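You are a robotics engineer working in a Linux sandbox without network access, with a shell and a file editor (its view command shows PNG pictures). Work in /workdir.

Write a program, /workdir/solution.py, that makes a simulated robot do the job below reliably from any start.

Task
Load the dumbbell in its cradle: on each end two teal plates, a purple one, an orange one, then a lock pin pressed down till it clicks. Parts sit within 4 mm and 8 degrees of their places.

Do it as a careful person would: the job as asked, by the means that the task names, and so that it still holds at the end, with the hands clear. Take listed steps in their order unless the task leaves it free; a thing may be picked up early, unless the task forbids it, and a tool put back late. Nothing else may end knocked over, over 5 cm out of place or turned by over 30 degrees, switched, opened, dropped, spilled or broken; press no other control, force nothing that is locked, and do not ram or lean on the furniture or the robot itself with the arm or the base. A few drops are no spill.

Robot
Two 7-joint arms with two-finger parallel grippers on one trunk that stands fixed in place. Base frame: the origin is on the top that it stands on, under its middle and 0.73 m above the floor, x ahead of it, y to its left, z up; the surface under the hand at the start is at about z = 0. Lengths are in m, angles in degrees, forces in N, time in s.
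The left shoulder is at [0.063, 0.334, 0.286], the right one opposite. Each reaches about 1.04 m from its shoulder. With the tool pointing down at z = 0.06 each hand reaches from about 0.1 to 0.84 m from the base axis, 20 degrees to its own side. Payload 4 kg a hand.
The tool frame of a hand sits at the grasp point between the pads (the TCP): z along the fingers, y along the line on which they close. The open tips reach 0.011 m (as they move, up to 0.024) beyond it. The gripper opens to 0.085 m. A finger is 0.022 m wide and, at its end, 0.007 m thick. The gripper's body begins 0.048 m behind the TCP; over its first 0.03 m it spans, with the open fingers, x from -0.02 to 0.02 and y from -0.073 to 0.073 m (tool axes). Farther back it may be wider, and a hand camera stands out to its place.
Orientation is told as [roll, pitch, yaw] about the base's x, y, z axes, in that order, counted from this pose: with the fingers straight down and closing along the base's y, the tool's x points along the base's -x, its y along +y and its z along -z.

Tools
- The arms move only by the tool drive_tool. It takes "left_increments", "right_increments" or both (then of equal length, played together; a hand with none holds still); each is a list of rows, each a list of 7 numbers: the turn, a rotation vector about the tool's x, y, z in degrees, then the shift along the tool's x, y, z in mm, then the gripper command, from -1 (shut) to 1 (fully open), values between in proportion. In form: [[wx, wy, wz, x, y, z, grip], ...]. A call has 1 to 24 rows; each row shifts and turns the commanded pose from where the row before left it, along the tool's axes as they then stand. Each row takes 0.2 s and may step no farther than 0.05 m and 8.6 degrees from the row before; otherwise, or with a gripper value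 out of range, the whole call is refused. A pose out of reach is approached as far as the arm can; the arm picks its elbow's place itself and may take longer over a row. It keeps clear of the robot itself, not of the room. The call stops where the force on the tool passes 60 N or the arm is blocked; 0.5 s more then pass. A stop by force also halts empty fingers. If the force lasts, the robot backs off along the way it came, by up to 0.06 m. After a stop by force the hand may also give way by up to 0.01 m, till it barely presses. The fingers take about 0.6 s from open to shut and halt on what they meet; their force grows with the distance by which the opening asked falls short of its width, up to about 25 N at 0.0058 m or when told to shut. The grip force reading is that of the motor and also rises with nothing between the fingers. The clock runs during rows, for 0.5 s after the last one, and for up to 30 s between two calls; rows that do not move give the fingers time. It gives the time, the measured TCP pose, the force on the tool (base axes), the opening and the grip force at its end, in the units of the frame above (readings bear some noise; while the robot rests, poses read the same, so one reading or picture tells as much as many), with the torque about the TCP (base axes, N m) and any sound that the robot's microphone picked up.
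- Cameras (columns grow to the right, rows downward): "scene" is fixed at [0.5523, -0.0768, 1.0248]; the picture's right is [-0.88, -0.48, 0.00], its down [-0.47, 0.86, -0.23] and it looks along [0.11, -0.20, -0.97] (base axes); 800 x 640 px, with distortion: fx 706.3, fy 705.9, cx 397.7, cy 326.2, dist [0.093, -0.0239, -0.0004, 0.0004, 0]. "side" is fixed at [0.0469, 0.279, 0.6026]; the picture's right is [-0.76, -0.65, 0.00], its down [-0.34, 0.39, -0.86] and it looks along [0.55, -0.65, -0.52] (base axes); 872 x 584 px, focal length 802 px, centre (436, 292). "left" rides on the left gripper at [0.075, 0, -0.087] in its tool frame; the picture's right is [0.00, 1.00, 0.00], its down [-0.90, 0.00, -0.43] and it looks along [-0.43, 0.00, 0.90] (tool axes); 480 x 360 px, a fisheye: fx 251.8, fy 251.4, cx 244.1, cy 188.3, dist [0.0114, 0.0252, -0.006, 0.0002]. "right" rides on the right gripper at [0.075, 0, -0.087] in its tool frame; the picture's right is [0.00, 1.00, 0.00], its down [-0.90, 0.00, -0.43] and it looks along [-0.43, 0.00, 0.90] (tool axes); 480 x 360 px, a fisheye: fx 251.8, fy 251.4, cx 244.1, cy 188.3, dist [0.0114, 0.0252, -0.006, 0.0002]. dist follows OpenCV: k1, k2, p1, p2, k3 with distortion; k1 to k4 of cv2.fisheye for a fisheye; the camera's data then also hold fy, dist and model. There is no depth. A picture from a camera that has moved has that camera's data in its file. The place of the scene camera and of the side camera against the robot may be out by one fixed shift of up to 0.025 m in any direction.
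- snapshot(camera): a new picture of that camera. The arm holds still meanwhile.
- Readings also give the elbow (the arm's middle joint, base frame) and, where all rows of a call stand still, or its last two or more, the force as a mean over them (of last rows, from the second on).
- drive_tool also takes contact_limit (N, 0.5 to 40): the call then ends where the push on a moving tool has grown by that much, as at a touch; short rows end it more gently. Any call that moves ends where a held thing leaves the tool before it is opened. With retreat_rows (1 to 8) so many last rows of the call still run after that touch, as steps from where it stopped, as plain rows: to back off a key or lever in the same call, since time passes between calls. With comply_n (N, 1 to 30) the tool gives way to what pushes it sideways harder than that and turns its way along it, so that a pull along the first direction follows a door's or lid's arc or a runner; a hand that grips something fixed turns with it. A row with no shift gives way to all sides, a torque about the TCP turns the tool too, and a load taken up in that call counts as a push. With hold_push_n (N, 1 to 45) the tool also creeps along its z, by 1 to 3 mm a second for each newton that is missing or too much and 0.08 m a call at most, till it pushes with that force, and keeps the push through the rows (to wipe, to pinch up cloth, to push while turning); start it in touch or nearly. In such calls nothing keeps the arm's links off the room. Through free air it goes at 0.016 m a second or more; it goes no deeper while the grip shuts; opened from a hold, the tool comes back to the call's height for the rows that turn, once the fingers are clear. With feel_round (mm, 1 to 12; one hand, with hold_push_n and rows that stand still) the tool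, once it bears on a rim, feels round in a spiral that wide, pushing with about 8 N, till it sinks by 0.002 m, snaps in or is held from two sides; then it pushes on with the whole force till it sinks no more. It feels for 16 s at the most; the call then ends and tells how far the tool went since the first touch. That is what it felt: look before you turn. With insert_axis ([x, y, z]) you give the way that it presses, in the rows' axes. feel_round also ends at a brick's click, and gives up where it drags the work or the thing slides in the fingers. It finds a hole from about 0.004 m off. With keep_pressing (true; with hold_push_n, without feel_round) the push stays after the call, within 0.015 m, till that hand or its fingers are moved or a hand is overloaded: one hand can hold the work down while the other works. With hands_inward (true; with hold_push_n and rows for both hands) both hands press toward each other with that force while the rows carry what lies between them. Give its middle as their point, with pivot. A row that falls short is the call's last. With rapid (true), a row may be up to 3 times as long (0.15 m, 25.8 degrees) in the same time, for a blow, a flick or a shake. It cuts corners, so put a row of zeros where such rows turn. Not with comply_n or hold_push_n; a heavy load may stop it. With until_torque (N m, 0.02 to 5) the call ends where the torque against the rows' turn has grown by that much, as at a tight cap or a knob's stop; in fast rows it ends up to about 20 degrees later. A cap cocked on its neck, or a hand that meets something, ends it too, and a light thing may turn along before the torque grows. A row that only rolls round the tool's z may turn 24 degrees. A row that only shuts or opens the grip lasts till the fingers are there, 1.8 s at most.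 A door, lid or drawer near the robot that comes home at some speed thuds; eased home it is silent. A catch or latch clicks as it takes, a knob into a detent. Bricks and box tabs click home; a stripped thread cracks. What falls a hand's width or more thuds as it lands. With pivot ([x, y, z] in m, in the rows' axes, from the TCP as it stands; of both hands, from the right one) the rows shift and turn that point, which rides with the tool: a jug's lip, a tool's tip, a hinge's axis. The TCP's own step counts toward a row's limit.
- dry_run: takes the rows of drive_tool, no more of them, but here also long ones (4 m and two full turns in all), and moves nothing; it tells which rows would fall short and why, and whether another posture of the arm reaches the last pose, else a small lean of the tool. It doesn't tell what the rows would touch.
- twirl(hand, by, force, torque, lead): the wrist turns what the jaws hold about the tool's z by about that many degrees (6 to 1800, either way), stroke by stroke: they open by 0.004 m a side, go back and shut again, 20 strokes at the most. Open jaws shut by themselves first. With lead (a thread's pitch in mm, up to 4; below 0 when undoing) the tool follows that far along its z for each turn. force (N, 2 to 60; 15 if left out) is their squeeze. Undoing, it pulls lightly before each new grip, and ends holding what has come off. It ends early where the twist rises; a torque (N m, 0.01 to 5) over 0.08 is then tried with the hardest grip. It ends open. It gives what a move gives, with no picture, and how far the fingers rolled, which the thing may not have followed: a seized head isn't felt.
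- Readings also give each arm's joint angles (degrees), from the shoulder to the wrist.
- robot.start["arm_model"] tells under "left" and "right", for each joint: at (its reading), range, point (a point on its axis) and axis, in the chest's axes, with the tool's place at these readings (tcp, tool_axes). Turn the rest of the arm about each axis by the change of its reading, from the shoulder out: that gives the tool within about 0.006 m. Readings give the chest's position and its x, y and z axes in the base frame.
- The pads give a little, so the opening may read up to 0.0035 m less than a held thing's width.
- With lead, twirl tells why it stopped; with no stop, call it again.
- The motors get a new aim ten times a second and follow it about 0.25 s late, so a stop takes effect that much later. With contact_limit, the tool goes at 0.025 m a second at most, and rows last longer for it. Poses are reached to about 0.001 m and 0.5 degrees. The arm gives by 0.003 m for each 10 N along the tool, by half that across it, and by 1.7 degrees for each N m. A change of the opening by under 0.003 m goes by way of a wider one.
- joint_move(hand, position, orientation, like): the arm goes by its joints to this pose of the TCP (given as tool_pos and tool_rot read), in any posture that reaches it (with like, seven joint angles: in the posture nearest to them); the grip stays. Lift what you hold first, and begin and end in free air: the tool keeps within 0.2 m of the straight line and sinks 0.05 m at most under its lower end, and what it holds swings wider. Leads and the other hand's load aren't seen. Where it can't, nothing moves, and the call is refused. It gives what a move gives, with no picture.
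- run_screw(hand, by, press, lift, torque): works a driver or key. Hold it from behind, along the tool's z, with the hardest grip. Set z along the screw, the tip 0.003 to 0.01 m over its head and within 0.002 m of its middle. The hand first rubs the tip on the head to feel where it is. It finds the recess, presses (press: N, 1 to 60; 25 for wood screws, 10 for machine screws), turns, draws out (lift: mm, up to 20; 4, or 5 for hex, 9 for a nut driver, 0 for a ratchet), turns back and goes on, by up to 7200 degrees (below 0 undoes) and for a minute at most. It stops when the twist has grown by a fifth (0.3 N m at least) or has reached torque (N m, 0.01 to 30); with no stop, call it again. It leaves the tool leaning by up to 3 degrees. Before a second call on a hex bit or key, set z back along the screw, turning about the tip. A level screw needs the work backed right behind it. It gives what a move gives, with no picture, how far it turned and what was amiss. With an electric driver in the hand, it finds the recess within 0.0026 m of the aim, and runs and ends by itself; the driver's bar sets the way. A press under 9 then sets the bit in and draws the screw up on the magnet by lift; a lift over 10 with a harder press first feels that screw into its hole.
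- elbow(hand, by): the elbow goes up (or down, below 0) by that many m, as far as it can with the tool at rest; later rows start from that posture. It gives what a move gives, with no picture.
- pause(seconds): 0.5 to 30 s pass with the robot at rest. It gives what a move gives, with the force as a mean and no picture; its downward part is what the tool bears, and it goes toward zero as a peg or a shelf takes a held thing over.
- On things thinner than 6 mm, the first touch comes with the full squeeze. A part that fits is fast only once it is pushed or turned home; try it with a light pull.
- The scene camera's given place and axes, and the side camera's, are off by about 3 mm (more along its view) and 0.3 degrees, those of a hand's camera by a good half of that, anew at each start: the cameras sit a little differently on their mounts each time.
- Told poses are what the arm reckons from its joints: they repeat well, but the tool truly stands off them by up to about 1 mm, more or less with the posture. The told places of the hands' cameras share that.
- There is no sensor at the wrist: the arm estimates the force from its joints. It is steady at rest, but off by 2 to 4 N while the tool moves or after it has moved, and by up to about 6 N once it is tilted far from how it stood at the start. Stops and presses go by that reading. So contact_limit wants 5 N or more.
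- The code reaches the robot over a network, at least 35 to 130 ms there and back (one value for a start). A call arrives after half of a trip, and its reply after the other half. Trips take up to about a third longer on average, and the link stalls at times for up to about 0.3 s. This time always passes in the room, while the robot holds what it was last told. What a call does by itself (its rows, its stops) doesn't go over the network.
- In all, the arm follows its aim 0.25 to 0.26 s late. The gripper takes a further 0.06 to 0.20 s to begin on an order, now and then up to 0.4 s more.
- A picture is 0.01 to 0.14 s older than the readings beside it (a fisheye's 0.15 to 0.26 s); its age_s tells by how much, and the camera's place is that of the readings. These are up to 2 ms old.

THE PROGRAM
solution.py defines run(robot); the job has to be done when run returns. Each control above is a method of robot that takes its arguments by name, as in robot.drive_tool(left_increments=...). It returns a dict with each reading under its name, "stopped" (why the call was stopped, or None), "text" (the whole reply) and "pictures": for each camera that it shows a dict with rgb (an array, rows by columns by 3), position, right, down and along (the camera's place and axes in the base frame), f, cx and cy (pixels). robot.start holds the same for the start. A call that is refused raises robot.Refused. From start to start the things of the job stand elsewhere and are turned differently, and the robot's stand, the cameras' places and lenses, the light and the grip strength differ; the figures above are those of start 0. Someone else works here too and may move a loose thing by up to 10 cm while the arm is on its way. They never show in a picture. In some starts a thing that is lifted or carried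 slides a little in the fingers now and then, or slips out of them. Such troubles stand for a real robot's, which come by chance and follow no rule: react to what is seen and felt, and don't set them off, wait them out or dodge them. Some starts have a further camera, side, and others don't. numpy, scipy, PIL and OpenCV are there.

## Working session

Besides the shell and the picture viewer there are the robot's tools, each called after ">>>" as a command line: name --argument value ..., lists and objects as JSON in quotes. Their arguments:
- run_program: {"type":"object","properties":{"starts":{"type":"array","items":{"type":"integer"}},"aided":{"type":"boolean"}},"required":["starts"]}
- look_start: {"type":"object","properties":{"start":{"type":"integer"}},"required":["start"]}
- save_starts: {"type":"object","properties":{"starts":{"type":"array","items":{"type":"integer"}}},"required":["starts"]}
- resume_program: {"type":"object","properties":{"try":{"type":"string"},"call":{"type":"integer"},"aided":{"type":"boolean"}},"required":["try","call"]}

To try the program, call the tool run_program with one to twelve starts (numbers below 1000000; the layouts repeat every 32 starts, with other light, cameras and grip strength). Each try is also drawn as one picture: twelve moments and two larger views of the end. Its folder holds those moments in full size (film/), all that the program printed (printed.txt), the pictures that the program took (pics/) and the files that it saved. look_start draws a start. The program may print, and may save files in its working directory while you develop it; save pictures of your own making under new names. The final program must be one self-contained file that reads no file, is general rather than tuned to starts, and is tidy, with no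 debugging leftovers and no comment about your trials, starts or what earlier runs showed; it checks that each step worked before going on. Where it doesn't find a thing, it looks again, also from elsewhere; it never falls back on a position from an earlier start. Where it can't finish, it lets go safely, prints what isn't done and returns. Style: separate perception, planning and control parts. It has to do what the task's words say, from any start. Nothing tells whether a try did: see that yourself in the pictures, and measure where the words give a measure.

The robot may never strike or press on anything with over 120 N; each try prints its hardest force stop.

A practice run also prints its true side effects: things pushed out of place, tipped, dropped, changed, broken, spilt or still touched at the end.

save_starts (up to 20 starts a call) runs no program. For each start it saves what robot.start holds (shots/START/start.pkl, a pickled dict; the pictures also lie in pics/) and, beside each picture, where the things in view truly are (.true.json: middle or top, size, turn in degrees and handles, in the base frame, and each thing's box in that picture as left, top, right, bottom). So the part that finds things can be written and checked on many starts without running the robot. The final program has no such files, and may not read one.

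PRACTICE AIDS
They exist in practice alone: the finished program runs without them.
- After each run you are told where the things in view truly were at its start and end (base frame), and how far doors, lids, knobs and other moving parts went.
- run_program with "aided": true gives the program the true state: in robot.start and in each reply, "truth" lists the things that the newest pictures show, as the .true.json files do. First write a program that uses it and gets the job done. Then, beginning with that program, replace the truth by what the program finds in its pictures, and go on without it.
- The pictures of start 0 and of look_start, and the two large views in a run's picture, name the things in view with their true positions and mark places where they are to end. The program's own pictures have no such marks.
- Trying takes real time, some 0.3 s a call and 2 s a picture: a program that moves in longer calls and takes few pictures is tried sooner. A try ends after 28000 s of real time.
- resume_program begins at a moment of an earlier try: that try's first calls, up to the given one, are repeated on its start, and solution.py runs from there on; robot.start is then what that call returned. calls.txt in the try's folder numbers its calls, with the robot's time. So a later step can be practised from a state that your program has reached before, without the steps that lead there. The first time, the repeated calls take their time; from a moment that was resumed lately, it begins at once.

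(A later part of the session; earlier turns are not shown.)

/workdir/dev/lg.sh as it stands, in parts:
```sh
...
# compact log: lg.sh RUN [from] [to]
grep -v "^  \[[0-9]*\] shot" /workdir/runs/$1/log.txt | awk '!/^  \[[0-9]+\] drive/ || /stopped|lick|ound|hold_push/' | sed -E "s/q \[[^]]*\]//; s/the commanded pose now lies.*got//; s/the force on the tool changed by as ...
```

>>> run_program --starts '[3,5,22,8,10,13,14,15,16,17,19,23]' --aided true

```text
start 3: the program ran to its end; ended at 952 s after 543 calls; force stops 0; side effects: none; picture: runs/014_start3/film.png
truly, at the start (base frame, m): dumbbell bar middle [0.547, -0.33, 0.02], turned -176.0 degrees; large weight plate middle [0.275, -0.265, 0.054], turned -94.0 degrees; large weight plate middle [0.365, -0.271, 0.054], turned -94.0 degrees; medium weight plate middle [0.32, -0.268, 0.044], turned -94.0 degrees; small weight plate middle [0.23, -0.262, 0.037], turned -94.0 degrees; large weight plate middle [0.695, -0.253, 0.054], turned -82.0 degrees; large weight plate middle [0.829, -0.234, 0.054], turned -82.0 degrees; medium weight plate middle [0.739, -0.246, 0.044], turned -82.0 degrees; small weight plate middle [0.784, -0.24, 0.037], turned -82.0 degrees; lock pin middle [0.476, -0.214, 0.021], turned -107.0 degrees; lock pin middle [0.705, -0.334, 0.021], turned 54.0 degrees; dumbbell leaflet middle [0.419, -0.63, 0.133], turned -175.0 degrees
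truly, at the end (base frame, m): dumbbell bar middle [0.539, -0.415, 0.059], turned 180.0 degrees; large weight plate middle [0.468, -0.415, 0.058], turned -90.0 degrees; large weight plate middle [0.48, -0.415, 0.058], turned -90.0 degrees; medium weight plate middle [0.457, -0.415, 0.058], turned -90.0 degrees; small weight plate middle [0.448, -0.415, 0.058], turned -90.0 degrees; large weight plate middle [0.599, -0.415, 0.058], turned -90.0 degrees; large weight plate middle [0.611, -0.415, 0.058], turned -90.0 degrees; medium weight plate middle [0.621, -0.415, 0.058], turned -90.0 degrees; small weight plate middle [0.63, -0.415, 0.058], turned -90.0 degrees; lock pin middle [0.487, -0.155, 0.021], turned 88.0 degrees; lock pin middle [0.434, -0.415, 0.064], turned -21.0 degrees; plate rack middle [0.32, -0.268, 0.019], turned 176.0 degrees; dumbbell leaflet middle [0.419, -0.63, 0.133], turned -175.0 degrees; bar rest middle [0.537, -0.281, 0.019], turned -178.0 degrees
Setback: the pin would not go into its place.
Setback: no way was found to go on.
Setback: the pin is not where it should be.
Setback: no way was found to go on.
Not done: the near end lacks its orange plate; the plates on the near end are not in their places; the near end is not locked; the far end lacks its orange plate; the far end is not locked.
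real 1478 s, cpu 176 s

start 5: the program ran to its end; ended at 530 s after 316 calls; force stops 0; side effects: none; picture: runs/014_start5/film.png
truly, at the start (base frame, m): dumbbell bar middle [0.715, -0.368, 0.021], turned -166.0 degrees; large weight plate middle [0.283, -0.267, 0.054], turned -84.0 degrees; large weight plate middle [0.373, -0.258, 0.054], turned -84.0 degrees; medium weight plate middle [0.328, -0.263, 0.044], turned -84.0 degrees; small weight plate middle [0.238, -0.272, 0.037], turned -84.0 degrees; large weight plate middle [0.658, -0.211, 0.054], turned -93.0 degrees; large weight plate middle [0.792, -0.218, 0.054], turned -93.0 degrees; medium weight plate middle [0.702, -0.213, 0.044], turned -93.0 degrees; small weight plate middle [0.747, -0.216, 0.037], turned -93.0 degrees; lock pin middle [0.427, -0.37, 0.021], turned 171.0 degrees; lock pin middle [0.619, -0.289, 0.021], turned -103.0 degrees; dumbbell leaflet middle [0.431, -0.653, 0.133], turned 179.0 degrees; plate rack middle [0.328, -0.263, 0.019], turned -174.0 degrees; bar rest middle [0.54, -0.305, 0.019], turned 180.0 degrees
truly, at the end (base frame, m): dumbbell bar middle [0.538, -0.415, 0.059], turned 180.0 degrees; large weight plate middle [0.467, -0.415, 0.058], turned -90.0 degrees; large weight plate middle [0.478, -0.415, 0.058], turned -90.0 degrees; medium weight plate middle [0.456, -0.415, 0.058], turned -90.0 degrees; small weight plate middle [0.447, -0.415, 0.058], turned -90.0 degrees; large weight plate middle [0.598, -0.415, 0.058], turned -90.0 degrees; large weight plate middle [0.609, -0.415, 0.058], turned -90.0 degrees; medium weight plate middle [0.62, -0.415, 0.058], turned -90.0 degrees; small weight plate middle [0.629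, -0.415, 0.058], turned -90.0 degrees; lock pin middle [0.643, -0.415, 0.064], turned 68.0 degrees; lock pin middle [0.432, -0.415, 0.064], turned -133.0 degrees; plate rack middle [0.328, -0.263, 0.019], turned -174.0 degrees; dumbbell leaflet middle [0.431, -0.653, 0.133], turned 179.0 degrees; bar rest middle [0.54, -0.305, 0.019], turned 180.0 degrees
The dumbbell is loaded and locked.
real 886 s, cpu 28 s

start 22: the program ran to its end; ended at 508 s after 301 calls; force stops 0; side effects: none; picture: runs/014_start22/film.png
truly, at the start (base frame, m): dumbbell bar middle [0.581, -0.309, 0.032], turned 177.0 degrees; large weight plate middle [0.299, -0.221, 0.054], turned -85.0 degrees; large weight plate middle [0.389, -0.213, 0.054], turned -85.0 degrees; medium weight plate middle [0.344, -0.217, 0.044], turned -85.0 degrees; small weight plate middle [0.255, -0.225, 0.037], turned -85.0 degrees; large weight plate middle [0.674, -0.219, 0.054], turned -91.0 degrees; large weight plate middle [0.809, -0.221, 0.054], turned -91.0 degrees; medium weight plate middle [0.719, -0.22, 0.044], turned -91.0 degrees; small weight plate middle [0.764, -0.221, 0.037], turned -91.0 degrees; lock pin middle [0.391, -0.323, 0.021], turned 144.0 degrees; lock pin middle [0.749, -0.284, 0.021], turned 19.0 degrees; dumbbell leaflet middle [0.483, -0.659, 0.133], turned 168.0 degrees; bar rest middle [0.581, -0.309, 0.019], turned 177.0 degrees; plate rack middle [0.344, -0.217, 0.019], turned -175.0 degrees
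truly, at the end (base frame, m): dumbbell bar middle [0.539, -0.415, 0.059], turned 180.0 degrees; large weight plate middle [0.468, -0.415, 0.058], turned -90.0 degrees; large weight plate middle [0.479, -0.415, 0.058], turned -90.0 degrees; medium weight plate middle [0.457, -0.415, 0.058], turned -90.0 degrees; small weight plate middle [0.448, -0.415, 0.058], turned -90.0 degrees; large weight plate middle [0.599, -0.415, 0.058], turned -90.0 degrees; large weight plate middle [0.61, -0.415, 0.058], turned -90.0 degrees; medium weight plate middle [0.621, -0.415, 0.058], turned -90.0 degrees; small weight plate middle [0.63, -0.415, 0.058], turned -90.0 degrees; lock pin middle [0.434, -0.415, 0.064], turned 69.0 degrees; lock pin middle [0.645, -0.415, 0.064], turned -71.0 degrees; plate rack middle [0.344, -0.217, 0.019], turned -175.0 degrees; dumbbell leaflet middle [0.483, -0.659, 0.133], turned 168.0 degrees; bar rest middle [0.581, -0.311, 0.019], turned 177.0 degrees
The dumbbell is loaded and locked.
real 850 s, cpu 28 s

start 8: the program ran to its end; ended at 431 s after 179 calls; force stops 0; side effects: none; picture: runs/014_start8/film.png
truly, at the start (base frame, m): dumbbell bar middle [0.64, -0.305, 0.032], turned 180.0 degrees; large weight plate middle [0.438, -0.193, 0.054], turned -90.0 degrees; large weight plate middle [0.528, -0.194, 0.054], turned -90.0 degrees; medium weight plate middle [0.483, -0.194, 0.044], turned -90.0 degrees; small weight plate middle [0.393, -0.193, 0.037], turned -90.0 degrees; large weight plate middle [0.718, -0.219, 0.054], turned -93.0 degrees; large weight plate middle [0.853, -0.227, 0.054], turned -93.0 degrees; medium weight plate middle [0.763, -0.222, 0.044], turned -93.0 degrees; small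 weight plate middle [0.808, -0.224, 0.037], turned -93.0 degrees; lock pin middle [0.531, -0.361, 0.021], turned -98.0 degrees; lock pin middle [0.64, -0.251, 0.021], turned -1.0 degrees; dumbbell leaflet middle [0.581, -0.619, 0.133], turned 163.0 degrees; plate rack middle [0.483, -0.193, 0.019], turned 180.0 degrees; bar rest middle [0.64, -0.305, 0.019], turned 180.0 degrees; plate rack middle [0.763, -0.222, 0.019], turned 177.0 degrees
truly, at the end (base frame, m): dumbbell bar middle [0.642, -0.415, 0.059], turned 180.0 degrees; large weight plate middle [0.438, -0.193, 0.054], turned -90.0 degrees; large weight plate middle [0.582, -0.415, 0.058], turned -90.0 degrees; medium weight plate middle [0.483, -0.194, 0.044], turned -90.0 degrees; small weight plate middle [0.393, -0.193, 0.037], turned -90.0 degrees; large weight plate middle [0.718, -0.219, 0.054], turned -93.0 degrees; large weight plate middle [0.853, -0.227, 0.054], turned -93.0 degrees; medium weight plate middle [0.763, -0.222, 0.044], turned -93.0 degrees; small weight plate middle [0.808, -0.224, 0.037], turned -93.0 degrees; lock pin middle [0.573, -0.194, 0.033], turned -126.0 degrees; lock pin middle [0.64, -0.251, 0.021], turned -1.0 degrees; plate rack middle [0.483, -0.193, 0.019], turned 180.0 degrees
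Setback: no way was found to go on.
Setback: no way was found to go on.
Setback: no way was found to go on.
Setback: no way was found to go on.
Not done: the near end lacks its teal plate; the near end lacks its purple plate; the near end lacks its orange plate; the near end is not locked; the far end lacks its teal plate; the far end lacks its teal plate; the far end lacks its purple plate; the far end lacks its orange plate; the far end is not locked.
real 1269 s, cpu 726 s

start 10: the program ran to its end; ended at 626 s after 360 calls; force stops 0; side effects: none; picture: runs/014_start10/film.png
truly, at the start (base frame, m): dumbbell bar middle [0.538, -0.314, 0.032], turned 178.0 degrees; large weight plate middle [0.331, -0.207, 0.054], turned -91.0 degrees; large weight plate middle [0.421, -0.209, 0.054], turned -91.0 degrees; medium weight plate middle [0.376, -0.208, 0.044], turned -91.0 degrees; small weight plate middle [0.286, -0.207, 0.037], turned -91.0 degrees; large weight plate middle [0.695, -0.239, 0.054], turned -90.0 degrees; large weight plate middle [0.83, -0.238, 0.054], turned -90.0 degrees; medium weight plate middle [0.74, -0.239, 0.044], turned -90.0 degrees; small weight plate middle [0.785, -0.239, 0.037], turned -90.0 degrees; lock pin middle [0.439, -0.378, 0.021], turned 112.0 degrees; lock pin middle [0.724, -0.166, 0.021], turned 71.0 degrees; dumbbell leaflet middle [0.492, -0.655, 0.133], turned 173.0 degrees; bar rest middle [0.538, -0.314, 0.019], turned 178.0 degrees; plate rack middle [0.376, -0.208, 0.019], turned 179.0 degrees; plate rack middle [0.74, -0.239, 0.019], turned -180.0 degrees
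truly, at the end (base frame, m): dumbbell bar middle [0.539, -0.415, 0.059], turned 180.0 degrees; large weight plate middle [0.468, -0.415, 0.058], turned -90.0 degrees; large weight plate middle [0.479, -0.415, 0.058], turned -90.0 degrees; medium weight plate middle [0.457, -0.415, 0.058], turned -90.0 degrees; small weight plate middle [0.448, -0.415, 0.058], turned -90.0 degrees; large weight plate middle [0.599, -0.415, 0.058], turned -90.0 degrees; large weight plate middle [0.61, -0.415, 0.058], turned -90.0 degrees; medium weight plate middle [0.621, -0.415, 0.058], turned -90.0 degrees; small weight plate middle [0.63, -0.415, 0.058], turned -90.0 degrees; lock pin middle [0.645, -0.415, 0.064], turned 91.0 degrees; lock pin middle [0.433, -0.415, 0.064], turned -4.0 degrees; plate rack middle [0.374, -0.199, 0.019], turned -175.0 degrees; bar rest middle [0.538, -0.314, 0.019], turned 178.0 degrees; dumbbell leaflet middle [0.492, -0.655, 0.133], turned 173.0 degrees
The dumbbell is loaded and locked.
real 992 s, cpu 31 s

start 13: the program ran to its end; ended at 550 s after 325 calls; force stops 0; side effects: none; picture: runs/014_start13/film.png
truly, at the start (base frame, m): dumbbell bar middle [0.542, -0.353, 0.031], turned -82.0 degrees; large weight plate middle [0.301, -0.246, 0.054], turned -104.0 degrees; large weight plate middle [0.388, -0.268, 0.054], turned -104.0 degrees; medium weight plate middle [0.344, -0.257, 0.044], turned -104.0 degrees; small weight plate middle [0.257, -0.235, 0.037], turned -104.0 degrees; large weight plate middle [0.701, -0.19, 0.054], turned -91.0 degrees; large weight plate middle [0.836, -0.192, 0.054], turned -91.0 degrees; medium weight plate middle [0.746, -0.191, 0.044], turned -91.0 degrees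; small weight plate middle [0.791, -0.191, 0.037], turned -91.0 degrees; lock pin middle [0.477, -0.169, 0.021], turned -136.0 degrees; lock pin middle [0.722, -0.31, 0.021], turned -124.0 degrees; dumbbell leaflet middle [0.511, -0.605, 0.133], turned 176.0 degrees; bar rest middle [0.54, -0.305, 0.019], turned 180.0 degrees; plate rack middle [0.344, -0.257, 0.019], turned 166.0 degrees
truly, at the end (base frame, m): dumbbell bar middle [0.539, -0.415, 0.059], turned 180.0 degrees; large weight plate middle [0.468, -0.415, 0.058], turned -90.0 degrees; large weight plate middle [0.479, -0.415, 0.058], turned -90.0 degrees; medium weight plate middle [0.457, -0.415, 0.058], turned -90.0 degrees; small weight plate middle [0.448, -0.415, 0.058], turned -90.0 degrees; large weight plate middle [0.599, -0.415, 0.058], turned -90.0 degrees; large weight plate middle [0.61, -0.415, 0.058], turned -90.0 degrees; medium weight plate middle [0.621, -0.415, 0.058], turned -90.0 degrees; small weight plate middle [0.63, -0.415, 0.058], turned -90.0 degrees; lock pin middle [0.645, -0.415, 0.064], turned 134.0 degrees; lock pin middle [0.434, -0.415, 0.064], turned 161.0 degrees; plate rack middle [0.344, -0.257, 0.019], turned 166.0 degrees; dumbbell leaflet middle [0.511, -0.605, 0.133], turned 176.0 degrees; bar rest middle [0.54, -0.305, 0.019], turned 180.0 degrees
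The dumbbell is loaded and locked.
real 952 s, cpu 28 s

start 14: the program ran to its end; ended at 708 s after 414 calls; force stops 0; side effects: none; picture: runs/014_start14/film.png
truly, at the start (base frame, m): dumbbell bar middle [0.419, -0.344, 0.02], turned -150.0 degrees; large weight plate middle [0.271, -0.214, 0.054], turned -90.0 degrees; large weight plate middle [0.361, -0.214, 0.054], turned -90.0 degrees; medium weight plate middle [0.316, -0.214, 0.044], turned -90.0 degrees; small weight plate middle [0.226, -0.213, 0.037], turned -90.0 degrees; large weight plate middle [0.678, -0.219, 0.054], turned -97.0 degrees; large weight plate middle [0.812, -0.234, 0.054], turned -97.0 degrees; medium weight plate middle [0.723, -0.224, 0.044], turned -97.0 degrees; small weight plate middle [0.767, -0.229, 0.037], turned -97.0 degrees; lock pin middle [0.475, -0.203, 0.021], turned -91.0 degrees; lock pin middle [0.707, -0.359, 0.021], turned 116.0 degrees; dumbbell leaflet middle [0.442, -0.63, 0.133], turned 168.0 degrees; bar rest middle [0.599, -0.325, 0.019], turned -177.0 degrees; plate rack middle [0.316, -0.214, 0.019], turned 180.0 degrees
truly, at the end (base frame, m): dumbbell bar middle [0.539, -0.415, 0.059], turned 180.0 degrees; large weight plate middle [0.468, -0.415, 0.058], turned -90.0 degrees; large weight plate middle [0.48, -0.415, 0.058], turned -90.0 degrees; medium weight plate middle [0.457, -0.415, 0.058], turned -90.0 degrees; small weight plate middle [0.448, -0.415, 0.058], turned -90.0 degrees; large weight plate middle [0.599, -0.415, 0.058], turned -90.0 degrees; large weight plate middle [0.611, -0.415, 0.058], turned -90.0 degrees; medium weight plate middle [0.621, -0.415, 0.058], turned -90.0 degrees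; small weight plate middle [0.63, -0.415, 0.058], turned -90.0 degrees; lock pin middle [0.434, -0.415, 0.064], turned 164.0 degrees; lock pin middle [0.645, -0.415, 0.064], turned 101.0 degrees; plate rack middle [0.316, -0.214, 0.019], turned 180.0 degrees; dumbbell leaflet middle [0.442, -0.63, 0.133], turned 168.0 degrees
Setback: the teal plate is not where it should be.
Setback: the teal plate is not where it should be.
The dumbbell is loaded and locked.
real 1072 s, cpu 36 s

start 15: the program ran to its end; ended at 672 s after 384 calls; force stops 0; side effects: none; picture: runs/014_start15/film.png
truly, at the start (base frame, m): dumbbell bar middle [0.571, -0.336, 0.02], turned -174.0 degrees; large weight plate middle [0.39, -0.193, 0.054], turned -92.0 degrees; large weight plate middle [0.48, -0.195, 0.054], turned -92.0 degrees; medium weight plate middle [0.435, -0.194, 0.044], turned -92.0 degrees; small weight plate middle [0.345, -0.191, 0.037], turned -92.0 degrees; large weight plate middle [0.68, -0.204, 0.054], turned -85.0 degrees; large weight plate middle [0.814, -0.193, 0.054], turned -85.0 degrees; medium weight plate middle [0.725, -0.201, 0.044], turned -85.0 degrees; small weight plate middle [0.77, -0.197, 0.037], turned -85.0 degrees; lock pin middle [0.515, -0.222, 0.019], turned -86.0 degrees; lock pin middle [0.632, -0.278, 0.021], turned -104.0 degrees; dumbbell leaflet middle [0.468, -0.621, 0.133], turned 169.0 degrees; plate rack middle [0.435, -0.194, 0.019], turned 178.0 degrees; bar rest middle [0.539, -0.29, 0.019], turned -178.0 degrees
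truly, at the end (base frame, m): dumbbell bar middle [0.54, -0.415, 0.059], turned 180.0 degrees; large weight plate middle [0.48, -0.415, 0.058], turned -90.0 degrees; large weight plate middle [0.469, -0.415, 0.058], turned -90.0 degrees; medium weight plate middle [0.458, -0.415, 0.058], turned -90.0 degrees; small weight plate middle [0.449, -0.415, 0.058], turned -90.0 degrees; large weight plate middle [0.6, -0.415, 0.058], turned -90.0 degrees; large weight plate middle [0.611, -0.415, 0.058], turned -90.0 degrees; medium weight plate middle [0.622, -0.415, 0.058], turned -90.0 degrees; small weight plate middle [0.631, -0.415, 0.058], turned -90.0 degrees; lock pin middle [0.645, -0.415, 0.064], turned 110.0 degrees; lock pin middle [0.434, -0.415, 0.064], turned -174.0 degrees; plate rack middle [0.434, -0.194, 0.019], turned 178.0 degrees; dumbbell leaflet middle [0.468, -0.621, 0.133], turned 169.0 degrees; bar rest middle [0.539, -0.29, 0.019], turned -178.0 degrees
The dumbbell is loaded and locked.
real 1061 s, cpu 32 s

start 16: the program ran to its end; ended at 587 s after 344 calls; force stops 0; side effects: none; picture: runs/014_start16/film.png
truly, at the start (base frame, m): dumbbell bar middle [0.622, -0.333, 0.02], turned -178.0 degrees; large weight plate middle [0.288, -0.239, 0.054], turned -73.0 degrees; large weight plate middle [0.374, -0.212, 0.054], turned -73.0 degrees; medium weight plate middle [0.331, -0.225, 0.044], turned -73.0 degrees; small weight plate middle [0.245, -0.252, 0.037], turned -73.0 degrees; large weight plate middle [0.695, -0.225, 0.054], turned -90.0 degrees; large weight plate middle [0.83, -0.225, 0.054], turned -90.0 degrees; medium weight plate middle [0.74, -0.225, 0.044], turned -90.0 degrees; small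 weight plate middle [0.785, -0.225, 0.037], turned -90.0 degrees; lock pin middle [0.469, -0.217, 0.009], turned -174.0 degrees; lock pin middle [0.711, -0.155, 0.021], turned 157.0 degrees; dumbbell leaflet middle [0.446, -0.621, 0.133], turned -178.0 degrees; bar rest middle [0.533, -0.284, 0.019], turned 180.0 degrees; plate rack middle [0.331, -0.225, 0.019], turned -163.0 degrees; plate rack middle [0.74, -0.225, 0.019], turned 180.0 degrees
truly, at the end (base frame, m): dumbbell bar middle [0.538, -0.415, 0.059], turned 180.0 degrees; large weight plate middle [0.467, -0.415, 0.058], turned -90.0 degrees; large weight plate middle [0.478, -0.415, 0.058], turned -90.0 degrees; medium weight plate middle [0.456, -0.415, 0.058], turned -90.0 degrees; small weight plate middle [0.447, -0.415, 0.058], turned -90.0 degrees; large weight plate middle [0.598, -0.415, 0.058], turned -90.0 degrees; large weight plate middle [0.609, -0.415, 0.058], turned -90.0 degrees; medium weight plate middle [0.62, -0.415, 0.058], turned -90.0 degrees; small weight plate middle [0.629, -0.415, 0.058], turned -90.0 degrees; lock pin middle [0.644, -0.415, 0.064], turned 150.0 degrees; lock pin middle [0.433, -0.415, 0.064], turned 81.0 degrees; plate rack middle [0.33, -0.225, 0.019], turned -162.0 degrees; dumbbell leaflet middle [0.446, -0.621, 0.133], turned -178.0 degrees; bar rest middle [0.533, -0.284, 0.019], turned 180.0 degrees
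The dumbbell is loaded and locked.
real 962 s, cpu 29 s

start 17: the program ran to its end; ended at 663 s after 392 calls; force stops 0; side effects: db rack r tipped; picture: runs/014_start17/film.png
truly, at the start (base frame, m): dumbbell bar middle [0.545, -0.269, 0.025], turned -95.0 degrees; large weight plate middle [0.301, -0.233, 0.054], turned -94.0 degrees; large weight plate middle [0.391, -0.24, 0.054], turned -94.0 degrees; medium weight plate middle [0.346, -0.236, 0.044], turned -94.0 degrees; small weight plate middle [0.257, -0.229, 0.037], turned -94.0 degrees; large weight plate middle [0.707, -0.241, 0.054], turned -72.0 degrees; large weight plate middle [0.835, -0.199, 0.054], turned -72.0 degrees; medium weight plate middle [0.75, -0.227, 0.044], turned -72.0 degrees; small weight plate middle [0.792, -0.213, 0.037], turned -72.0 degrees; lock pin middle [0.392, -0.341, 0.021], turned -137.0 degrees; lock pin middle [0.621, -0.391, 0.021], turned -129.0 degrees; dumbbell leaflet middle [0.531, -0.644, 0.133], turned 179.0 degrees; bar rest middle [0.538, -0.305, 0.019], turned -179.0 degrees; plate rack middle [0.346, -0.236, 0.019], turned 176.0 degrees
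truly, at the end (base frame, m): dumbbell bar middle [0.542, -0.415, 0.059], turned -180.0 degrees; large weight plate middle [0.471, -0.415, 0.058], turned -90.0 degrees; large weight plate middle [0.482, -0.415, 0.058], turned -90.0 degrees; medium weight plate middle [0.385, -0.516, 0.005], turned 99.0 degrees; small weight plate middle [0.202, -0.41, 0.004], turned -117.0 degrees; large weight plate middle [0.603, -0.415, 0.058], turned -90.0 degrees; large weight plate middle [0.615, -0.415, 0.058], turned -90.0 degrees; medium weight plate middle [0.46, -0.415, 0.058], turned -90.0 degrees; small weight plate middle [0.757, -0.225, 0.038], turned -71.0 degrees; lock pin middle [0.427, -0.471, 0.017], turned -155.0 degrees; lock pin middle [0.75, -0.386, 0.009], turned -135.0 degrees; plate rack middle [0.336, -0.478, 0.024], turned -168.0 degrees; bar rest middle [0.538, -0.305, 0.019], turned -179.0 degrees
Setback: the teal plate slipped out of the fingers.
Setback: the right arm fell short by 10 mm and 2 degrees.
Setback: the right arm fell short by 11 mm and 2 degrees.
Setback: no way was found to go on.
Not done: the near end lacks its orange plate; the near end is not locked; the far end lacks its purple plate; the far end lacks its orange plate; the far end is not locked; a rack is not back in its place.
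real 1090 s, cpu 78 s

start 19: the program ran to its end; ended at 558 s after 334 calls; force stops 0; side effects: none; picture: runs/014_start19/film.png
truly, at the start (base frame, m): dumbbell bar middle [0.572, -0.301, 0.032], turned 179.0 degrees; large weight plate middle [0.334, -0.207, 0.054], turned -85.0 degrees; large weight plate middle [0.423, -0.199, 0.054], turned -85.0 degrees; medium weight plate middle [0.378, -0.203, 0.044], turned -85.0 degrees; small weight plate middle [0.289, -0.212, 0.037], turned -85.0 degrees; large weight plate middle [0.664, -0.203, 0.054], turned -96.0 degrees; large weight plate middle [0.799, -0.217, 0.054], turned -96.0 degrees; medium weight plate middle [0.709, -0.208, 0.044], turned -96.0 degrees; small weight plate middle [0.754, -0.213, 0.037], turned -96.0 degrees; lock pin middle [0.437, -0.378, 0.021], turned -20.0 degrees; lock pin middle [0.629, -0.386, 0.021], turned -12.0 degrees; dumbbell leaflet middle [0.476, -0.581, 0.133], turned 176.0 degrees; bar rest middle [0.572, -0.301, 0.019], turned 179.0 degrees; plate rack middle [0.378, -0.203, 0.019], turned -175.0 degrees; plate rack middle [0.709, -0.208, 0.019], turned 174.0 degrees
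truly, at the end (base frame, m): dumbbell bar middle [0.542, -0.415, 0.059], turned 180.0 degrees; large weight plate middle [0.47, -0.415, 0.058], turned -90.0 degrees; large weight plate middle [0.482, -0.415, 0.058], turned -90.0 degrees; medium weight plate middle [0.46, -0.415, 0.058], turned -90.0 degrees; small weight plate middle [0.451, -0.415, 0.058], turned -90.0 degrees; large weight plate middle [0.601, -0.415, 0.058], turned -90.0 degrees; large weight plate middle [0.613, -0.415, 0.058], turned -90.0 degrees; medium weight plate middle [0.624, -0.415, 0.058], turned -90.0 degrees; small weight plate middle [0.633, -0.415, 0.058], turned -90.0 degrees; lock pin middle [0.436, -0.415, 0.064], turned -110.0 degrees; lock pin middle [0.647, -0.415, 0.064], turned -69.0 degrees; plate rack middle [0.378, -0.203, 0.019], turned -175.0 degrees; dumbbell leaflet middle [0.476, -0.581, 0.133], turned 176.0 degrees; bar rest middle [0.571, -0.301, 0.019], turned 179.0 degrees
The dumbbell is loaded and locked.
real 966 s, cpu 30 s

start 23: the program ran to its end; ended at 602 s after 336 calls; force stops 0; side effects: none; picture: runs/014_start23/film.png
truly, at the start (base frame, m): dumbbell bar middle [0.546, -0.372, 0.032], turned 174.0 degrees; large weight plate middle [0.304, -0.283, 0.054], turned -84.0 degrees; large weight plate middle [0.394, -0.273, 0.054], turned -84.0 degrees; medium weight plate middle [0.349, -0.278, 0.044], turned -84.0 degrees; small weight plate middle [0.259, -0.288, 0.037], turned -84.0 degrees; large weight plate middle [0.68, -0.263, 0.054], turned -97.0 degrees; large weight plate middle [0.814, -0.28, 0.054], turned -97.0 degrees; medium weight plate middle [0.724, -0.269, 0.044], turned -97.0 degrees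; small weight plate middle [0.769, -0.274, 0.037], turned -97.0 degrees; lock pin middle [0.432, -0.294, 0.019], turned -108.0 degrees; lock pin middle [0.71, -0.393, 0.021], turned 28.0 degrees; dumbbell leaflet middle [0.454, -0.629, 0.133], turned 173.0 degrees; bar rest middle [0.546, -0.372, 0.019], turned 174.0 degrees; plate rack middle [0.349, -0.278, 0.019], turned -174.0 degrees
truly, at the end (base frame, m): dumbbell bar middle [0.539, -0.465, 0.059], turned -180.0 degrees; large weight plate middle [0.468, -0.465, 0.058], turned -90.0 degrees; large weight plate middle [0.479, -0.465, 0.058], turned -90.0 degrees; medium weight plate middle [0.457, -0.465, 0.058], turned -90.0 degrees; small weight plate middle [0.448, -0.465, 0.058], turned -90.0 degrees; large weight plate middle [0.599, -0.465, 0.058], turned -90.0 degrees; large weight plate middle [0.611, -0.465, 0.058], turned -90.0 degrees; medium weight plate middle [0.621, -0.465, 0.058], turned -90.0 degrees; small weight plate middle [0.63, -0.465, 0.058], turned -90.0 degrees; lock pin middle [0.645, -0.465, 0.064], turned -102.0 degrees; lock pin middle [0.434, -0.465, 0.064], turned -47.0 degrees; plate rack middle [0.349, -0.278, 0.019], turned -174.0 degrees; dumbbell leaflet middle [0.454, -0.629, 0.133], turned 173.0 degrees; bar rest middle [0.546, -0.374, 0.019], turned 174.0 degrees
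The dumbbell is loaded and locked.
real 1028 s, cpu 30 s
```

```bash
cd /workdir
grep -n "STEP\|>>\|SURVEY" runs/014_start3/log.txt | cut -c1-260
```

```text
26:SURVEY missing [] cradle [539, -415, 0]  | rack [319, -268, 0]  | rack [739, -246, 0]  | teal [274, -265, 55]  | teal [364, -271, 55]  | teal [694, -252, 54]  | teal [828, -234, 54]  | purple [319, -268, 45]  | purple [739, -246, 44]  | orange [229, -261, 3
38:STEP Transfer bar [546.9, -329.4, 19.9] -> cradle y184 l5|y180 l5 short 0 cost 2.5 cpu 17
67:STEP Transfer bar [539.6, -415.6, 65.9] -> cradle y180 l55|y180 l33 short 3 cost 0.0 cpu 17
96:STEP Transfer teal [364.1, -271.0, 54.9] -> bar y266 l10|y270 l0 short 19 cost 0.0 cpu 18
119:STEP Stroke teal [461.4, -414.5, 58.0]  cpu 19
131:STEP Transfer teal [694.1, -252.3, 54.0] -> bar y278 l0|y270 l0 short 19 cost 0.0 cpu 19
155:STEP Stroke teal [621.4, -414.5, 58.0]  cpu 20
167:STEP Transfer teal [274.1, -264.9, 54.8] -> bar y266 l30|y270 l0 short 21 cost 0.0 cpu 20
191:STEP Stroke teal [444.8, -414.5, 58.0]  cpu 21
203:STEP Haul rack [738.6, -246.0, -0.0]  cpu 25
218:STEP Transfer teal [800.5, -238.1, 54.2] -> bar y278 l5|y270 l0 short 20 cost 2.5 cpu 25
242:STEP Stroke teal [631.9, -414.4, 58.0]  cpu 25
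254:STEP Transfer purple [318.6, -267.9, 44.6] -> bar y266 l20|y270 l0 short 21 cost 0.0 cpu 26
278:STEP Stroke purple [437.1, -414.7, 58.0]  cpu 26
290:STEP Transfer purple [711.4, -250.0, 44.4] -> bar y278 l0|y270 l0 short 22 cost 0.0 cpu 27
314:STEP Stroke purple [643.6, -414.6, 58.0]  cpu 27
326:STEP Transfer orange [229.1, -260.7, 37.6] -> bar y265 l40|y270 l0 short 20 cost 0.0 cpu 27
350:STEP Stroke orange [428.5, -414.6, 58.0]  cpu 28
362:STEP Transfer orange [756.0, -243.6, 37.5] -> bar y277 l0|y270 l0 short 21 cost 0.0 cpu 28
386:STEP Stroke orange [650.8, -414.4, 58.0]  cpu 29
398:STEP Transfer pin [704.0, -334.0, 33.5] -> bar y255 l0|y180 l0 short 0 cost 0.0 cpu 29
421:STEP Stroke pin [432.9, -414.7, 84.6]  cpu 30
434:STEP Transfer pin [475.1, -213.9, 34.2] -> bar y255 l1|y180 l0 short 0 cost 0.0 cpu 30
495:>> Setback: the pin would not go into its place.
532:SURVEY missing [] cradle [539, -415, 0]  | rack [319, -268, 0]  | rack [714, -251, 0]  | teal [467, -415, 58]  | teal [478, -415, 58]  | teal [599, -415, 58]  | teal [611, -415, 58]  | purple [457, -415, 58]  | purple [621, -415, 58]  | orange [447, -415, 
533:STEP Stroke orange [632.0, -414.6, 58.0]  cpu 37
545:STEP Haul rack [714.1, -251.1, -0.0]  cpu 38
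589:SURVEY missing [] cradle [539, -415, 0]  | rack [319, -268, 0]  | rack [737, -246, 0]  | teal [467, -415, 58]  | teal [478, -415, 58]  | teal [598, -415, 58]  | teal [610, -415, 58]  | purple [457, -415, 58]  | purple [621, -415, 58]  | orange [447, -415, 
590:>> Setback: no way was found to go on.
621:SURVEY missing ['orange'] cradle [539, -415, 0]  | rack [319, -268, 0]  | rack [738, -246, 0]  | teal [468, -415, 58]  | teal [480, -415, 58]  | teal [599, -415, 58]  | teal [611, -415, 58]  | purple [458, -415, 58]  | purple [621, -415, 58]  | orange [631
656:SURVEY missing ['teal', 'purple', 'orange'] cradle [539, -415, 0]  | rack [320, -267, 0]  | rack [738, -246, 0]  | teal [480, -413, 58]  | bar [540, -415, 59] ax[0.97, 0.0, 0.0] | rest [537, -281, 0]  | pin [434, -414, 77] ax[-0.0, 0.0, -0.84] | pin [486, 
687:SURVEY missing ['teal', 'purple', 'orange'] cradle [539, -415, 0]  | rack [319, -268, 0]  | rack [738, -246, 0]  | bar [541, -415, 59] ax[0.9, 0.0, 0.0] | rest [537, -281, 0]  | pin [432, -414, 77] ax[0.0, 0.0, -0.58] | pin [486, -154, 8] ax[0.03, 0.0, 1.0
688:STEP Transfer pin [431.9, -414.0, 77.0] -> rack y180 l0|y251 l0 short 0 cost 0.5 cpu 157
693:>> Setback: the pin is not where it should be.
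723:SURVEY missing ['teal', 'purple', 'orange', 'bar'] cradle [539, -415, 0]  | rack [319, -268, 0]  | rack [738, -246, 0]  | rest [537, -281, 0]  | pin [486, -154, 8] ax[0.04, 0.01, 1.0] | pin [434, -415, 77] ax[0.03, -0.04, -1.0] cpu 165
751:SURVEY missing ['teal', 'purple', 'orange'] cradle [539, -415, 0]  | rack [320, -268, 0]  | rack [738, -246, 0]  | rest [537, -281, 0]  | pin [486, -154, 8] ax[0.03, 0.0, 1.0] | pin [434, -414, 77] ax[0.03, -0.04, -1.0] | teal [477, -413, 61]  | purple [45
782:SURVEY missing ['teal', 'orange'] cradle [539, -415, 0]  | rack [319, -268, 0]  | rack [738, -246, 0]  | rest [537, -281, 0]  | pin [486, -154, 8] ax[0.03, 0.0, 1.0] | pin [434, -415, 77] ax[-0.0, -0.0, -1.0] | teal [476, -413, 61]  | purple [457, -415, 57
794:>> Setback: no way was found to go on.
801:>> Not done: the near end lacks its orange plate; the plates on the near end are not in their places; the near end is not locked; the far end lacks its orange plate; the far end is not locked.
802:>> real 1478 s, cpu 176 s
```

```bash
cd /workdir && grep -n "STEP\|>>\|SURVEY" runs/014_start17/log.txt | cut -c1-400; echo; grep -n "STEP\|>>\|SURVEY" runs/014_start8/log.txt | cut -c1-500 | head -12
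```

```text
26:SURVEY missing [] cradle [540, -416, 0]  | rack [750, -229, 0]  | rack [346, -237, 0]  | teal [707, -242, 54]  | teal [391, -241, 54]  | teal [835, -200, 54]  | teal [302, -234, 55]  | purple [750, -228, 45]  | purple [347, -237, 45]  | orange [793, -214, 38]  | orange [257, -230, 38]  | bar [545, -270, 25] ax[0.09, 0.99, -0.1] | rest [538, -307, 0]  | pin [392, -342, 34] ax[0.01, -0.0, -1.0] |
34:STEP Transfer pin [391.9, -342.0, 33.9] -> rack y225 l1|y221 l0 short 7 cost 0.0 cpu 15
56:STEP Transfer pin [610.5, -383.0, 21.3] -> bench y236 l3|y225 l1 short 0 cost 6.0 cpu 17
77:STEP Transfer bar [545.7, -269.5, 26.0] -> cradle y265 l11|y180 l12 short 0 cost 1.5 cpu 17
108:STEP Transfer teal [390.8, -240.9, 54.4] -> bar y265 l0|y270 l0 short 19 cost 0.0 cpu 18
131:STEP Stroke teal [462.2, -415.9, 58.0]  cpu 19
143:STEP Transfer teal [706.8, -242.2, 54.4] -> bar y288 l0|y270 l0 short 19 cost 0.0 cpu 19
167:STEP Stroke teal [621.9, -415.9, 58.0]  cpu 20
179:STEP Transfer teal [301.2, -233.7, 54.6] -> bar y266 l20|y270 l0 short 21 cost 0.0 cpu 20
198:>> Setback: the teal plate slipped out of the fingers.
237:SURVEY missing [] cradle [540, -416, 0]  | rack [750, -229, 0]  | rack [346, -237, 0]  | teal [600, -416, 58]  | teal [479, -416, 58]  | teal [835, -200, 54]  | purple [750, -228, 45]  | orange [792, -213, 38]  | orange [257, -230, 38]  | bar [540, -416, 59] ax[1.0, -0.0, -0.0] | rest [538, -306, 0]  | pin [436, -244, 46] ax[0.0, 0.0, -1.0] | pin [741, -378, 9] ax[0.71, -0.7, 0.0] | teal [403,
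238:STEP Transfer teal [402.6, -408.4, 44.0] -> bar y266 l28|y270 l8 short 20 cost 5.0 cpu 27
261:STEP Stroke teal [450.8, -416.0, 58.0]  cpu 28
273:STEP Haul rack [749.6, -228.5, -0.0]  cpu 28
288:STEP Transfer teal [799.0, -211.4, 54.4] -> bar y288 l20|y270 l0 short 21 cost 2.5 cpu 29
312:STEP Stroke teal [633.3, -416.0, 58.0]  cpu 29
324:STEP Transfer purple [351.3, -237.6, 44.4] -> bar y265 l14|y270 l5 short 21 cost 0.0 cpu 30
337:>> Setback: the right arm fell short by 10 mm and 2 degrees.
339:>> Setback: the right arm fell short by 11 mm and 2 degrees.
378:SURVEY missing ['rack', 'purple'] cradle [540, -416, 0]  | rack [715, -241, 0]  | teal [602, -416, 58]  | teal [481, -416, 58]  | teal [615, -416, 58]  | purple [715, -241, 45]  | orange [757, -227, 38]  | bar [542, -416, 59] ax[1.0, -0.0, -0.0] | rest [538, -306, 0]  | pin [742, -378, 9] ax[0.69, -0.72, 0.0] | teal [470, -416, 58]  | orange [257, -408, 15]  | pin [347, -518, 23] ax[-0.35, -0.
410:SURVEY missing ['rack', 'purple', 'pin'] cradle [540, -416, 0]  | rack [715, -241, 0]  | teal [602, -416, 58]  | teal [481, -416, 58]  | teal [615, -416, 58]  | purple [715, -241, 45]  | orange [758, -226, 38]  | bar [542, -416, 59] ax[1.0, -0.0, 0.0] | rest [538, -307, 0]  | pin [741, -378, 9] ax[0.7, -0.72, 0.01] | teal [470, -416, 58]  | orange [259, -409, 15]  cpu 48
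442:SURVEY missing ['rack', 'purple', 'pin'] cradle [540, -416, 0]  | rack [715, -241, 0]  | teal [602, -416, 58]  | teal [481, -416, 58]  | teal [615, -416, 58]  | purple [714, -241, 45]  | orange [757, -227, 38]  | bar [542, -416, 59] ax[1.0, -0.0, -0.0] | rest [538, -307, 0]  | pin [741, -378, 9] ax[0.71, -0.7, 0.01] | teal [470, -416, 58]  | orange [255, -411, 5]  cpu 55
443:STEP Transfer purple [714.5, -241.0, 44.7] -> bar y289 l1|y270 l0 short 21 cost 0.0 cpu 55
466:STEP Stroke purple [438.3, -415.9, 58.0]  cpu 55
508:SURVEY missing ['rack', 'purple', 'pin'] cradle [540, -416, 0]  | rack [715, -241, 0]  | teal [602, -416, 58]  | teal [482, -416, 58]  | teal [615, -416, 58]  | purple [460, -416, 58]  | orange [757, -227, 38]  | bar [542, -416, 59] ax[1.0, -0.0, -0.0] | rest [538, -307, 0]  | pin [742, -378, 9] ax[0.69, -0.72, 0.01] | teal [470, -416, 58]  | orange [217, -405, 54]  cpu 63
539:SURVEY missing ['rack', 'purple', 'pin'] cradle [540, -416, 0]  | rack [715, -241, 0]  | teal [602, -416, 58]  | teal [481, -416, 58]  | teal [615, -416, 58]  | purple [460, -416, 58]  | orange [757, -227, 37]  | bar [542, -416, 59] ax[1.0, -0.0, -0.0] | rest [538, -307, 0]  | pin [741, -378, 9] ax[0.7, -0.71, 0.01] | teal [470, -416, 58]  | orange [202, -411, 5]  cpu 71
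570:SURVEY missing ['rack', 'purple', 'pin'] cradle [540, -416, 0]  | rack [714, -241, 0]  | teal [602, -416, 58]  | teal [481, -416, 58]  | teal [615, -416, 58]  | purple [460, -416, 58]  | orange [757, -227, 37]  | bar [542, -416, 59] ax[1.0, -0.0, -0.0] | rest [538, -307, 0]  | pin [741, -378, 9] ax[0.7, -0.71, 0.01] | teal [470, -416, 58]  | orange [202, -411, 5]  cpu 78
571:>> Setback: no way was found to go on.
578:>> Not done: the near end lacks its orange plate; the near end is not locked; the far end lacks its purple plate; the far end lacks its orange plate; the far end is not locked; a rack is not back in its place.
579:>> real 1090 s, cpu 78 s

26:SURVEY missing [] cradle [639, -416, 0]  | rack [482, -195, 0]  | rack [762, -223, 0]  | teal [527, -195, 54]  | teal [717, -220, 54]  | teal [852, -228, 54]  | teal [437, -194, 54]  | purple [482, -194, 45]  | purple [762, -223, 44]  | orange [808, -225, 38]  | orange [392, -194, 38]  | bar [639, -306, 32] ax[1.0, -0.0, -0.0] | rest [639, -306, 0]  | pin [530, -362, 35] ax[-0.02, -0.01, -1.0] | pin [639, -252, 34] ax[-0.01, 0.01, -1.0] cpu 15
29:STEP Transfer pin [530.3, -362.0, 34.7] -> rack y255 l1|y225 l0 short 8 cost 0.0 cpu 16
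51:STEP Transfer bar [639.2, -306.6, 32.2] -> cradle y180 l0|y180 l2 short 0 cost 0.0 cpu 16
81:STEP Transfer teal [528.0, -194.8, 54.2] -> bar y270 l0|y270 l0 short 19 cost 0.0 cpu 17
104:STEP Stroke teal [562.1, -415.9, 58.0]  cpu 18
150:SURVEY missing [] cradle [639, -416, 0]  | rack [482, -195, 0]  | rack [763, -223, 0]  | teal [581, -416, 58]  | teal [718, -220, 54]  | teal [853, -228, 54]  | teal [437, -194, 54]  | purple [483, -194, 45]  | purple [763, -223, 44]  | orange [808, -225, 38]  | orange [392, -194, 38]  | bar [641, -416, 59] ax[1.0, -0.0, -0.0] | rest [639, -308, 0]  | pin [573, -195, 46] ax[0.0, 0.0, -1.0] | pin [640, -252, 34] ax[-0.01, 0.01, -1.0] cpu 164
151:>> Setback: no way was found to go on.
190:SURVEY missing [] cradle [639, -416, 0]  | rack [482, -195, 0]  | rack [763, -223, 0]  | teal [581, -416, 58]  | teal [718, -220, 54]  | teal [852, -228, 54]  | teal [438, -194, 55]  | purple [483, -194, 45]  | purple [763, -223, 44]  | orange [808, -226, 37]  | orange [393, -194, 38]  | bar [641, -416, 59] ax[1.0, -0.0, -0.0] | rest [639, -307, 0]  | pin [572, -195, 46] ax[-0.0, 0.0, -1.0] | pin [640, -252, 34] ax[-0.01, 0.01, -1.0] cpu 311
191:>> Setback: no way was found to go on.
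228:SURVEY missing [] cradle [639, -416, 0]  | rack [483, -195, 0]  | rack [763, -223, 0]  | teal [581, -416, 58]  | teal [718, -220, 54]  | teal [852, -228, 54]  | teal [437, -194, 55]  | purple [483, -194, 45]  | purple [763, -223, 44]  | orange [808, -226, 37]  | orange [393, -194, 38]  | bar [641, -416, 59] ax[1.0, -0.0, -0.0] | rest [639, -308, 0]  | pin [573, -195, 46] ax[-0.0, 0.0, -1.0] | pin [640, -251, 34] ax[-0.01, 0.01, -1.0] cpu 454
229:>> Setback: no way was found to go on.
266:SURVEY missing [] cradle [639, -416, 0]  | rack [482, -195, 0]  | rack [763, -223, 0]  | teal [581, -416, 58]  | teal [718, -220, 54]  | teal [852, -228, 54]  | teal [438, -194, 55]  | purple [483, -194, 45]  | purple [763, -223, 44]  | orange [808, -226, 37]  | orange [393, -194, 38]  | bar [641, -416, 59] ax[1.0, -0.0, -0.0] | rest [639, -308, 0]  | pin [573, -195, 46] ax[-0.0, 0.0, -1.0] | pin [640, -251, 34] ax[-0.01, 0.01, -1.0] cpu 595
```

```bash
cd /workdir && sed -n 434,500p runs/014_start3/log.txt | grep -v " shot " | sed -E "s/q \[[^]]*\]//; s/the commanded pose now lies.*got//; s/the force on the tool changed by as much as was asked/CONTACT/; s/\(right hand\)//; s/    confirm/ c/; s/, /,/g" | cut -c1-200; grep -n "shot" runs/014_start3/log.txt | sed -n '/^4[3-9][0-9]:/p' | tr '\n' ' '
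```

```text
STEP Transfer pin [475.1,-213.9,34.2] -> bar y255 l1|y180 l0 short 0 cost 0.0 cpu 30
  [293] drive 10  t 511.1 [476.5,-207.5,161.2] [0.1,-1.3,-104.8] F [-2.1,0.2,-1.9] gap 32.8 0.1  
  [294] drive 5  t 512.7 [476.1,-208.2,116.1] [0.1,-1.3,-105.0] F [-1.1,1.6,-0.1] gap 32.8 0.0  
 c pin True a0.94/40 moved [0.2,0.2,-0.0] 0.0deg err [-0.7,0.1,0.1] tilt 0
  [296] drive 15 {'contact_limit': 10} t 516.3 [475.9,-209.4,46.5] [0.0,-1.3,-105.0] F [-1.3,2.5,0.4] gap 32.8 0.1  
    feel short -1.0
  [297] drive 1  t 517.3 [475.8,-209.4,46.5] [0.0,-1.3,-105.0] F [-1.2,2.4,0.1] gap 18.0 43.7  
  [298] drive 3  t 518.4 [475.7,-209.8,76.7] [0.2,-1.2,-105.0] F [-0.1,2.0,-2.6] gap 18.0 44.0  
  [299] drive 3  t 519.6 [475.4,-209.3,165.8] [0.2,-1.1,-104.9] F [1.8,2.5,-2.0] gap 18.0 43.9  
  [300] drive 20  t 524.2 [648.1,-414.3,164.9] [0.3,0.1,-179.7] F [-0.3,2.5,-2.0] gap 18.0 44.0  
  [301] drive 5  t 525.8 [648.6,-414.8,136.6] [0.2,0.1,-179.8] F [-1.2,-0.2,-0.6] gap 18.0 43.9  
 c pin True a0.91/35 moved [-0.0,0.1,0.1] 0.1deg err [-0.9,0.2,-0.7] tilt 2
 c bar True a0.84/52 moved [-0.0,-0.1,0.0] 0.0deg err [-0.1,0.3,0.0] tilt 0
  [303] drive 4  t 527.4 [648.7,-414.9,123.8] [0.2,0.0,-179.8] F [0.7,2.0,0.1] gap 18.0 44.0  
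  [304] drive 13 {'contact_limit': 8} t 529.9 [648.7,-414.4,106.0] [0.2,0.1,-179.8] F [0.3,0.6,-1.9] gap 18.0 44.0  stopped in row 10 : CONTACT;  
    feel short 18.7
  [305] drive 5  t 531.5 [649.1,-414.7,124.2] [0.2,0.1,-179.8] F [-1.4,1.8,-3.3] gap 18.0 43.5  
 c pin True a0.89/30 moved [-0.2,-0.0,0.0] 1.1deg err [-0.8,0.2,-1.2] tilt 0
 c bar True a0.94/36 moved [0.1,-0.0,-0.0] 0.0deg err [-0.0,0.3,0.0] tilt 0
  [307] drive 3  t 532.9 [650.3,-414.3,124.9] [-0.2,1.0,179.7] F [-1.1,0.7,-1.7] gap 18.0 43.7  
  [308] drive 13 {'contact_limit': 8} t 534.8 [650.9,-414.1,115.1] [-0.2,1.0,179.7] F [-1.6,2.9,1.6] gap 18.0 43.6  stopped in row 7 : CONTACT;  
    feel short 27.7
  [309] drive 4  t 536.2 [650.5,-415.2,123.6] [-0.2,1.0,-179.8] F [-1.5,2.4,-2.8] gap 18.0 43.7  
 c pin True a0.99/28 moved [-0.2,-0.1,0.2] 0.8deg err [-0.9,0.7,-1.7] tilt 1
 c bar True a0.91/32 moved [-0.0,-0.0,0.0] 0.0deg err [-0.0,0.3,0.0] tilt 0
  [311] drive 3  t 537.6 [647.1,-414.3,124.6] [-0.2,1.0,-179.8] F [-1.0,1.0,-1.6] gap 18.0 43.8  
  [312] drive 13 {'contact_limit': 8} t 540.1 [647.8,-414.7,106.3] [-0.2,1.0,-179.8] F [0.6,1.5,-0.6] gap 18.0 44.2  stopped in row 10 : CONTACT;  
    feel short 19.0
  [313] drive 5  t 541.7 [647.6,-414.8,123.5] [0.0,0.5,-179.8] F [-0.7,2.3,-2.1] gap 18.0 43.8  
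 c pin True a0.91/31 moved [-0.1,0.0,0.3] 0.4deg err [-0.8,0.2,-1.6] tilt 0
 c bar True a0.97/36 moved [-0.3,0.2,-0.0] 0.0deg err [-0.3,0.4,0.0] tilt 0
  [315] drive 3  t 543.3 [648.4,-412.9,123.7] [0.0,0.5,-179.8] F [-1.8,1.2,-1.3] gap 18.0 43.6  
  [316] drive 13 {'contact_limit': 8} t 545.8 [648.3,-414.2,105.8] [0.4,0.5,-179.8] F [0.2,0.1,0.0] gap 18.0 44.2  stopped in row 10 : CONTACT;  
    feel short 18.7
  [317] drive 5  t 547.4 [648.4,-412.5,123.9] [0.3,0.4,179.8] F [-1.0,2.2,-2.5] gap 18.0 44.0  
 c pin True a1.00/30 moved [-0.0,-0.2,0.7] 0.8deg err [-1.1,0.2,-0.8] tilt 1
 c bar True a1.00/34 moved [0.1,-0.2,0.0] 0.0deg err [-0.3,0.2,0.0] tilt 0
  [319] drive 3  t 548.8 [649.0,-415.9,124.3] [0.1,0.8,179.8] F [-2.4,1.9,-0.6] gap 18.0 43.7  
  [320] drive 13 {'contact_limit': 8} t 551.2 [648.5,-414.8,105.6] [-0.2,0.6,-179.7] F [-2.1,4.8,2.4] gap 18.0 43.9  stopped in row 9 : CONTACT;  
    feel short 18.8
  [321] drive 5  t 552.8 [648.7,-416.0,123.9] [0.0,0.8,-179.7] F [-1.0,2.2,-3.8] gap 18.0 44.0  
 c pin True a0.97/29 moved [-0.2,0.0,-1.0] 0.6deg err [-0.7,1.0,-2.5] tilt 0
 c bar True a0.95/33 moved [0.0,0.1,0.0] 0.0deg err [-0.2,0.3,0.0] tilt 0
  [323] drive 3  t 554.2 [652.4,-414.8,125.3] [0.0,0.8,-179.7] F [-1.1,1.6,-1.1] gap 18.0 44.1  
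  [324] drive 13 {'contact_limit': 8} t 556.1 [652.6,-415.0,114.8] [0.0,0.8,-179.7] F [-0.6,1.9,1.9] gap 18.0 43.9  stopped in row 7 : CONTACT;  
    feel short 26.4
  [325] drive 5  t 557.6 [652.2,-414.4,124.8] [0.0,0.6,179.8] F [-0.2,1.0,-1.9] gap 18.0 44.0  
 c pin True a0.97/28 moved [-0.0,-0.2,0.1] 0.3deg err [-1.1,0.4,-1.5] tilt 0
 c bar True a0.91/30 moved [0.2,-0.0,0.0] 0.0deg err [-0.0,0.3,0.0] tilt 0
  [327] drive 3  t 559.1 [645.2,-414.5,124.5] [0.2,0.2,-179.7] F [2.0,2.1,-1.8] gap 18.0 44.2  
  [328] drive 13 {'contact_limit': 8} t 561.0 [646.1,-414.6,114.9] [0.2,0.2,-179.7] F [0.1,0.5,0.6] gap 18.0 43.5  stopped in row 7 : CONTACT;  
    feel short 27.6
  [329] drive 4  t 562.4 [645.4,-414.7,124.1] [-0.1,0.1,180.0] F [-1.4,1.0,-1.7] gap 18.0 43.4  
>> Setback: the pin would not go into its place.
  [330] drive 2  t 563.4 [645.5,-414.0,169.0] [-0.1,0.1,180.0] F [-1.5,1.0,-1.6] gap 18.0 43.8  
  [331] drive 20  t 567.9 [477.0,-209.3,170.0] [0.1,-0.8,-105.0] F [-2.0,1.3,0.1] gap 18.0 44.0  
  [332] drive 7  t 569.9 [476.5,-208.5,78.1] [0.0,-0.8,-105.1] F [-0.4,2.2,-0.7] gap 18.0 43.4  
  [333] drive 10 {'contact_limit': 10} t 572.5 [476.8,-208.4,47.3] [0.0,-0.8,-105.1] F [-1.5,1.4,-0.8] gap 18.0 43.4  
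    feel short -0.1
431:  [292] shot 54 right 437:  [295] shot 55 right 446:  [302] shot 56 right 453:  [306] shot 57 right 460:  [310] shot 58 right 467:  [314] shot 59 right 474:  [318] shot 60 right 481:  [322] shot 61 right 488:  [326] shot 62 right 
```

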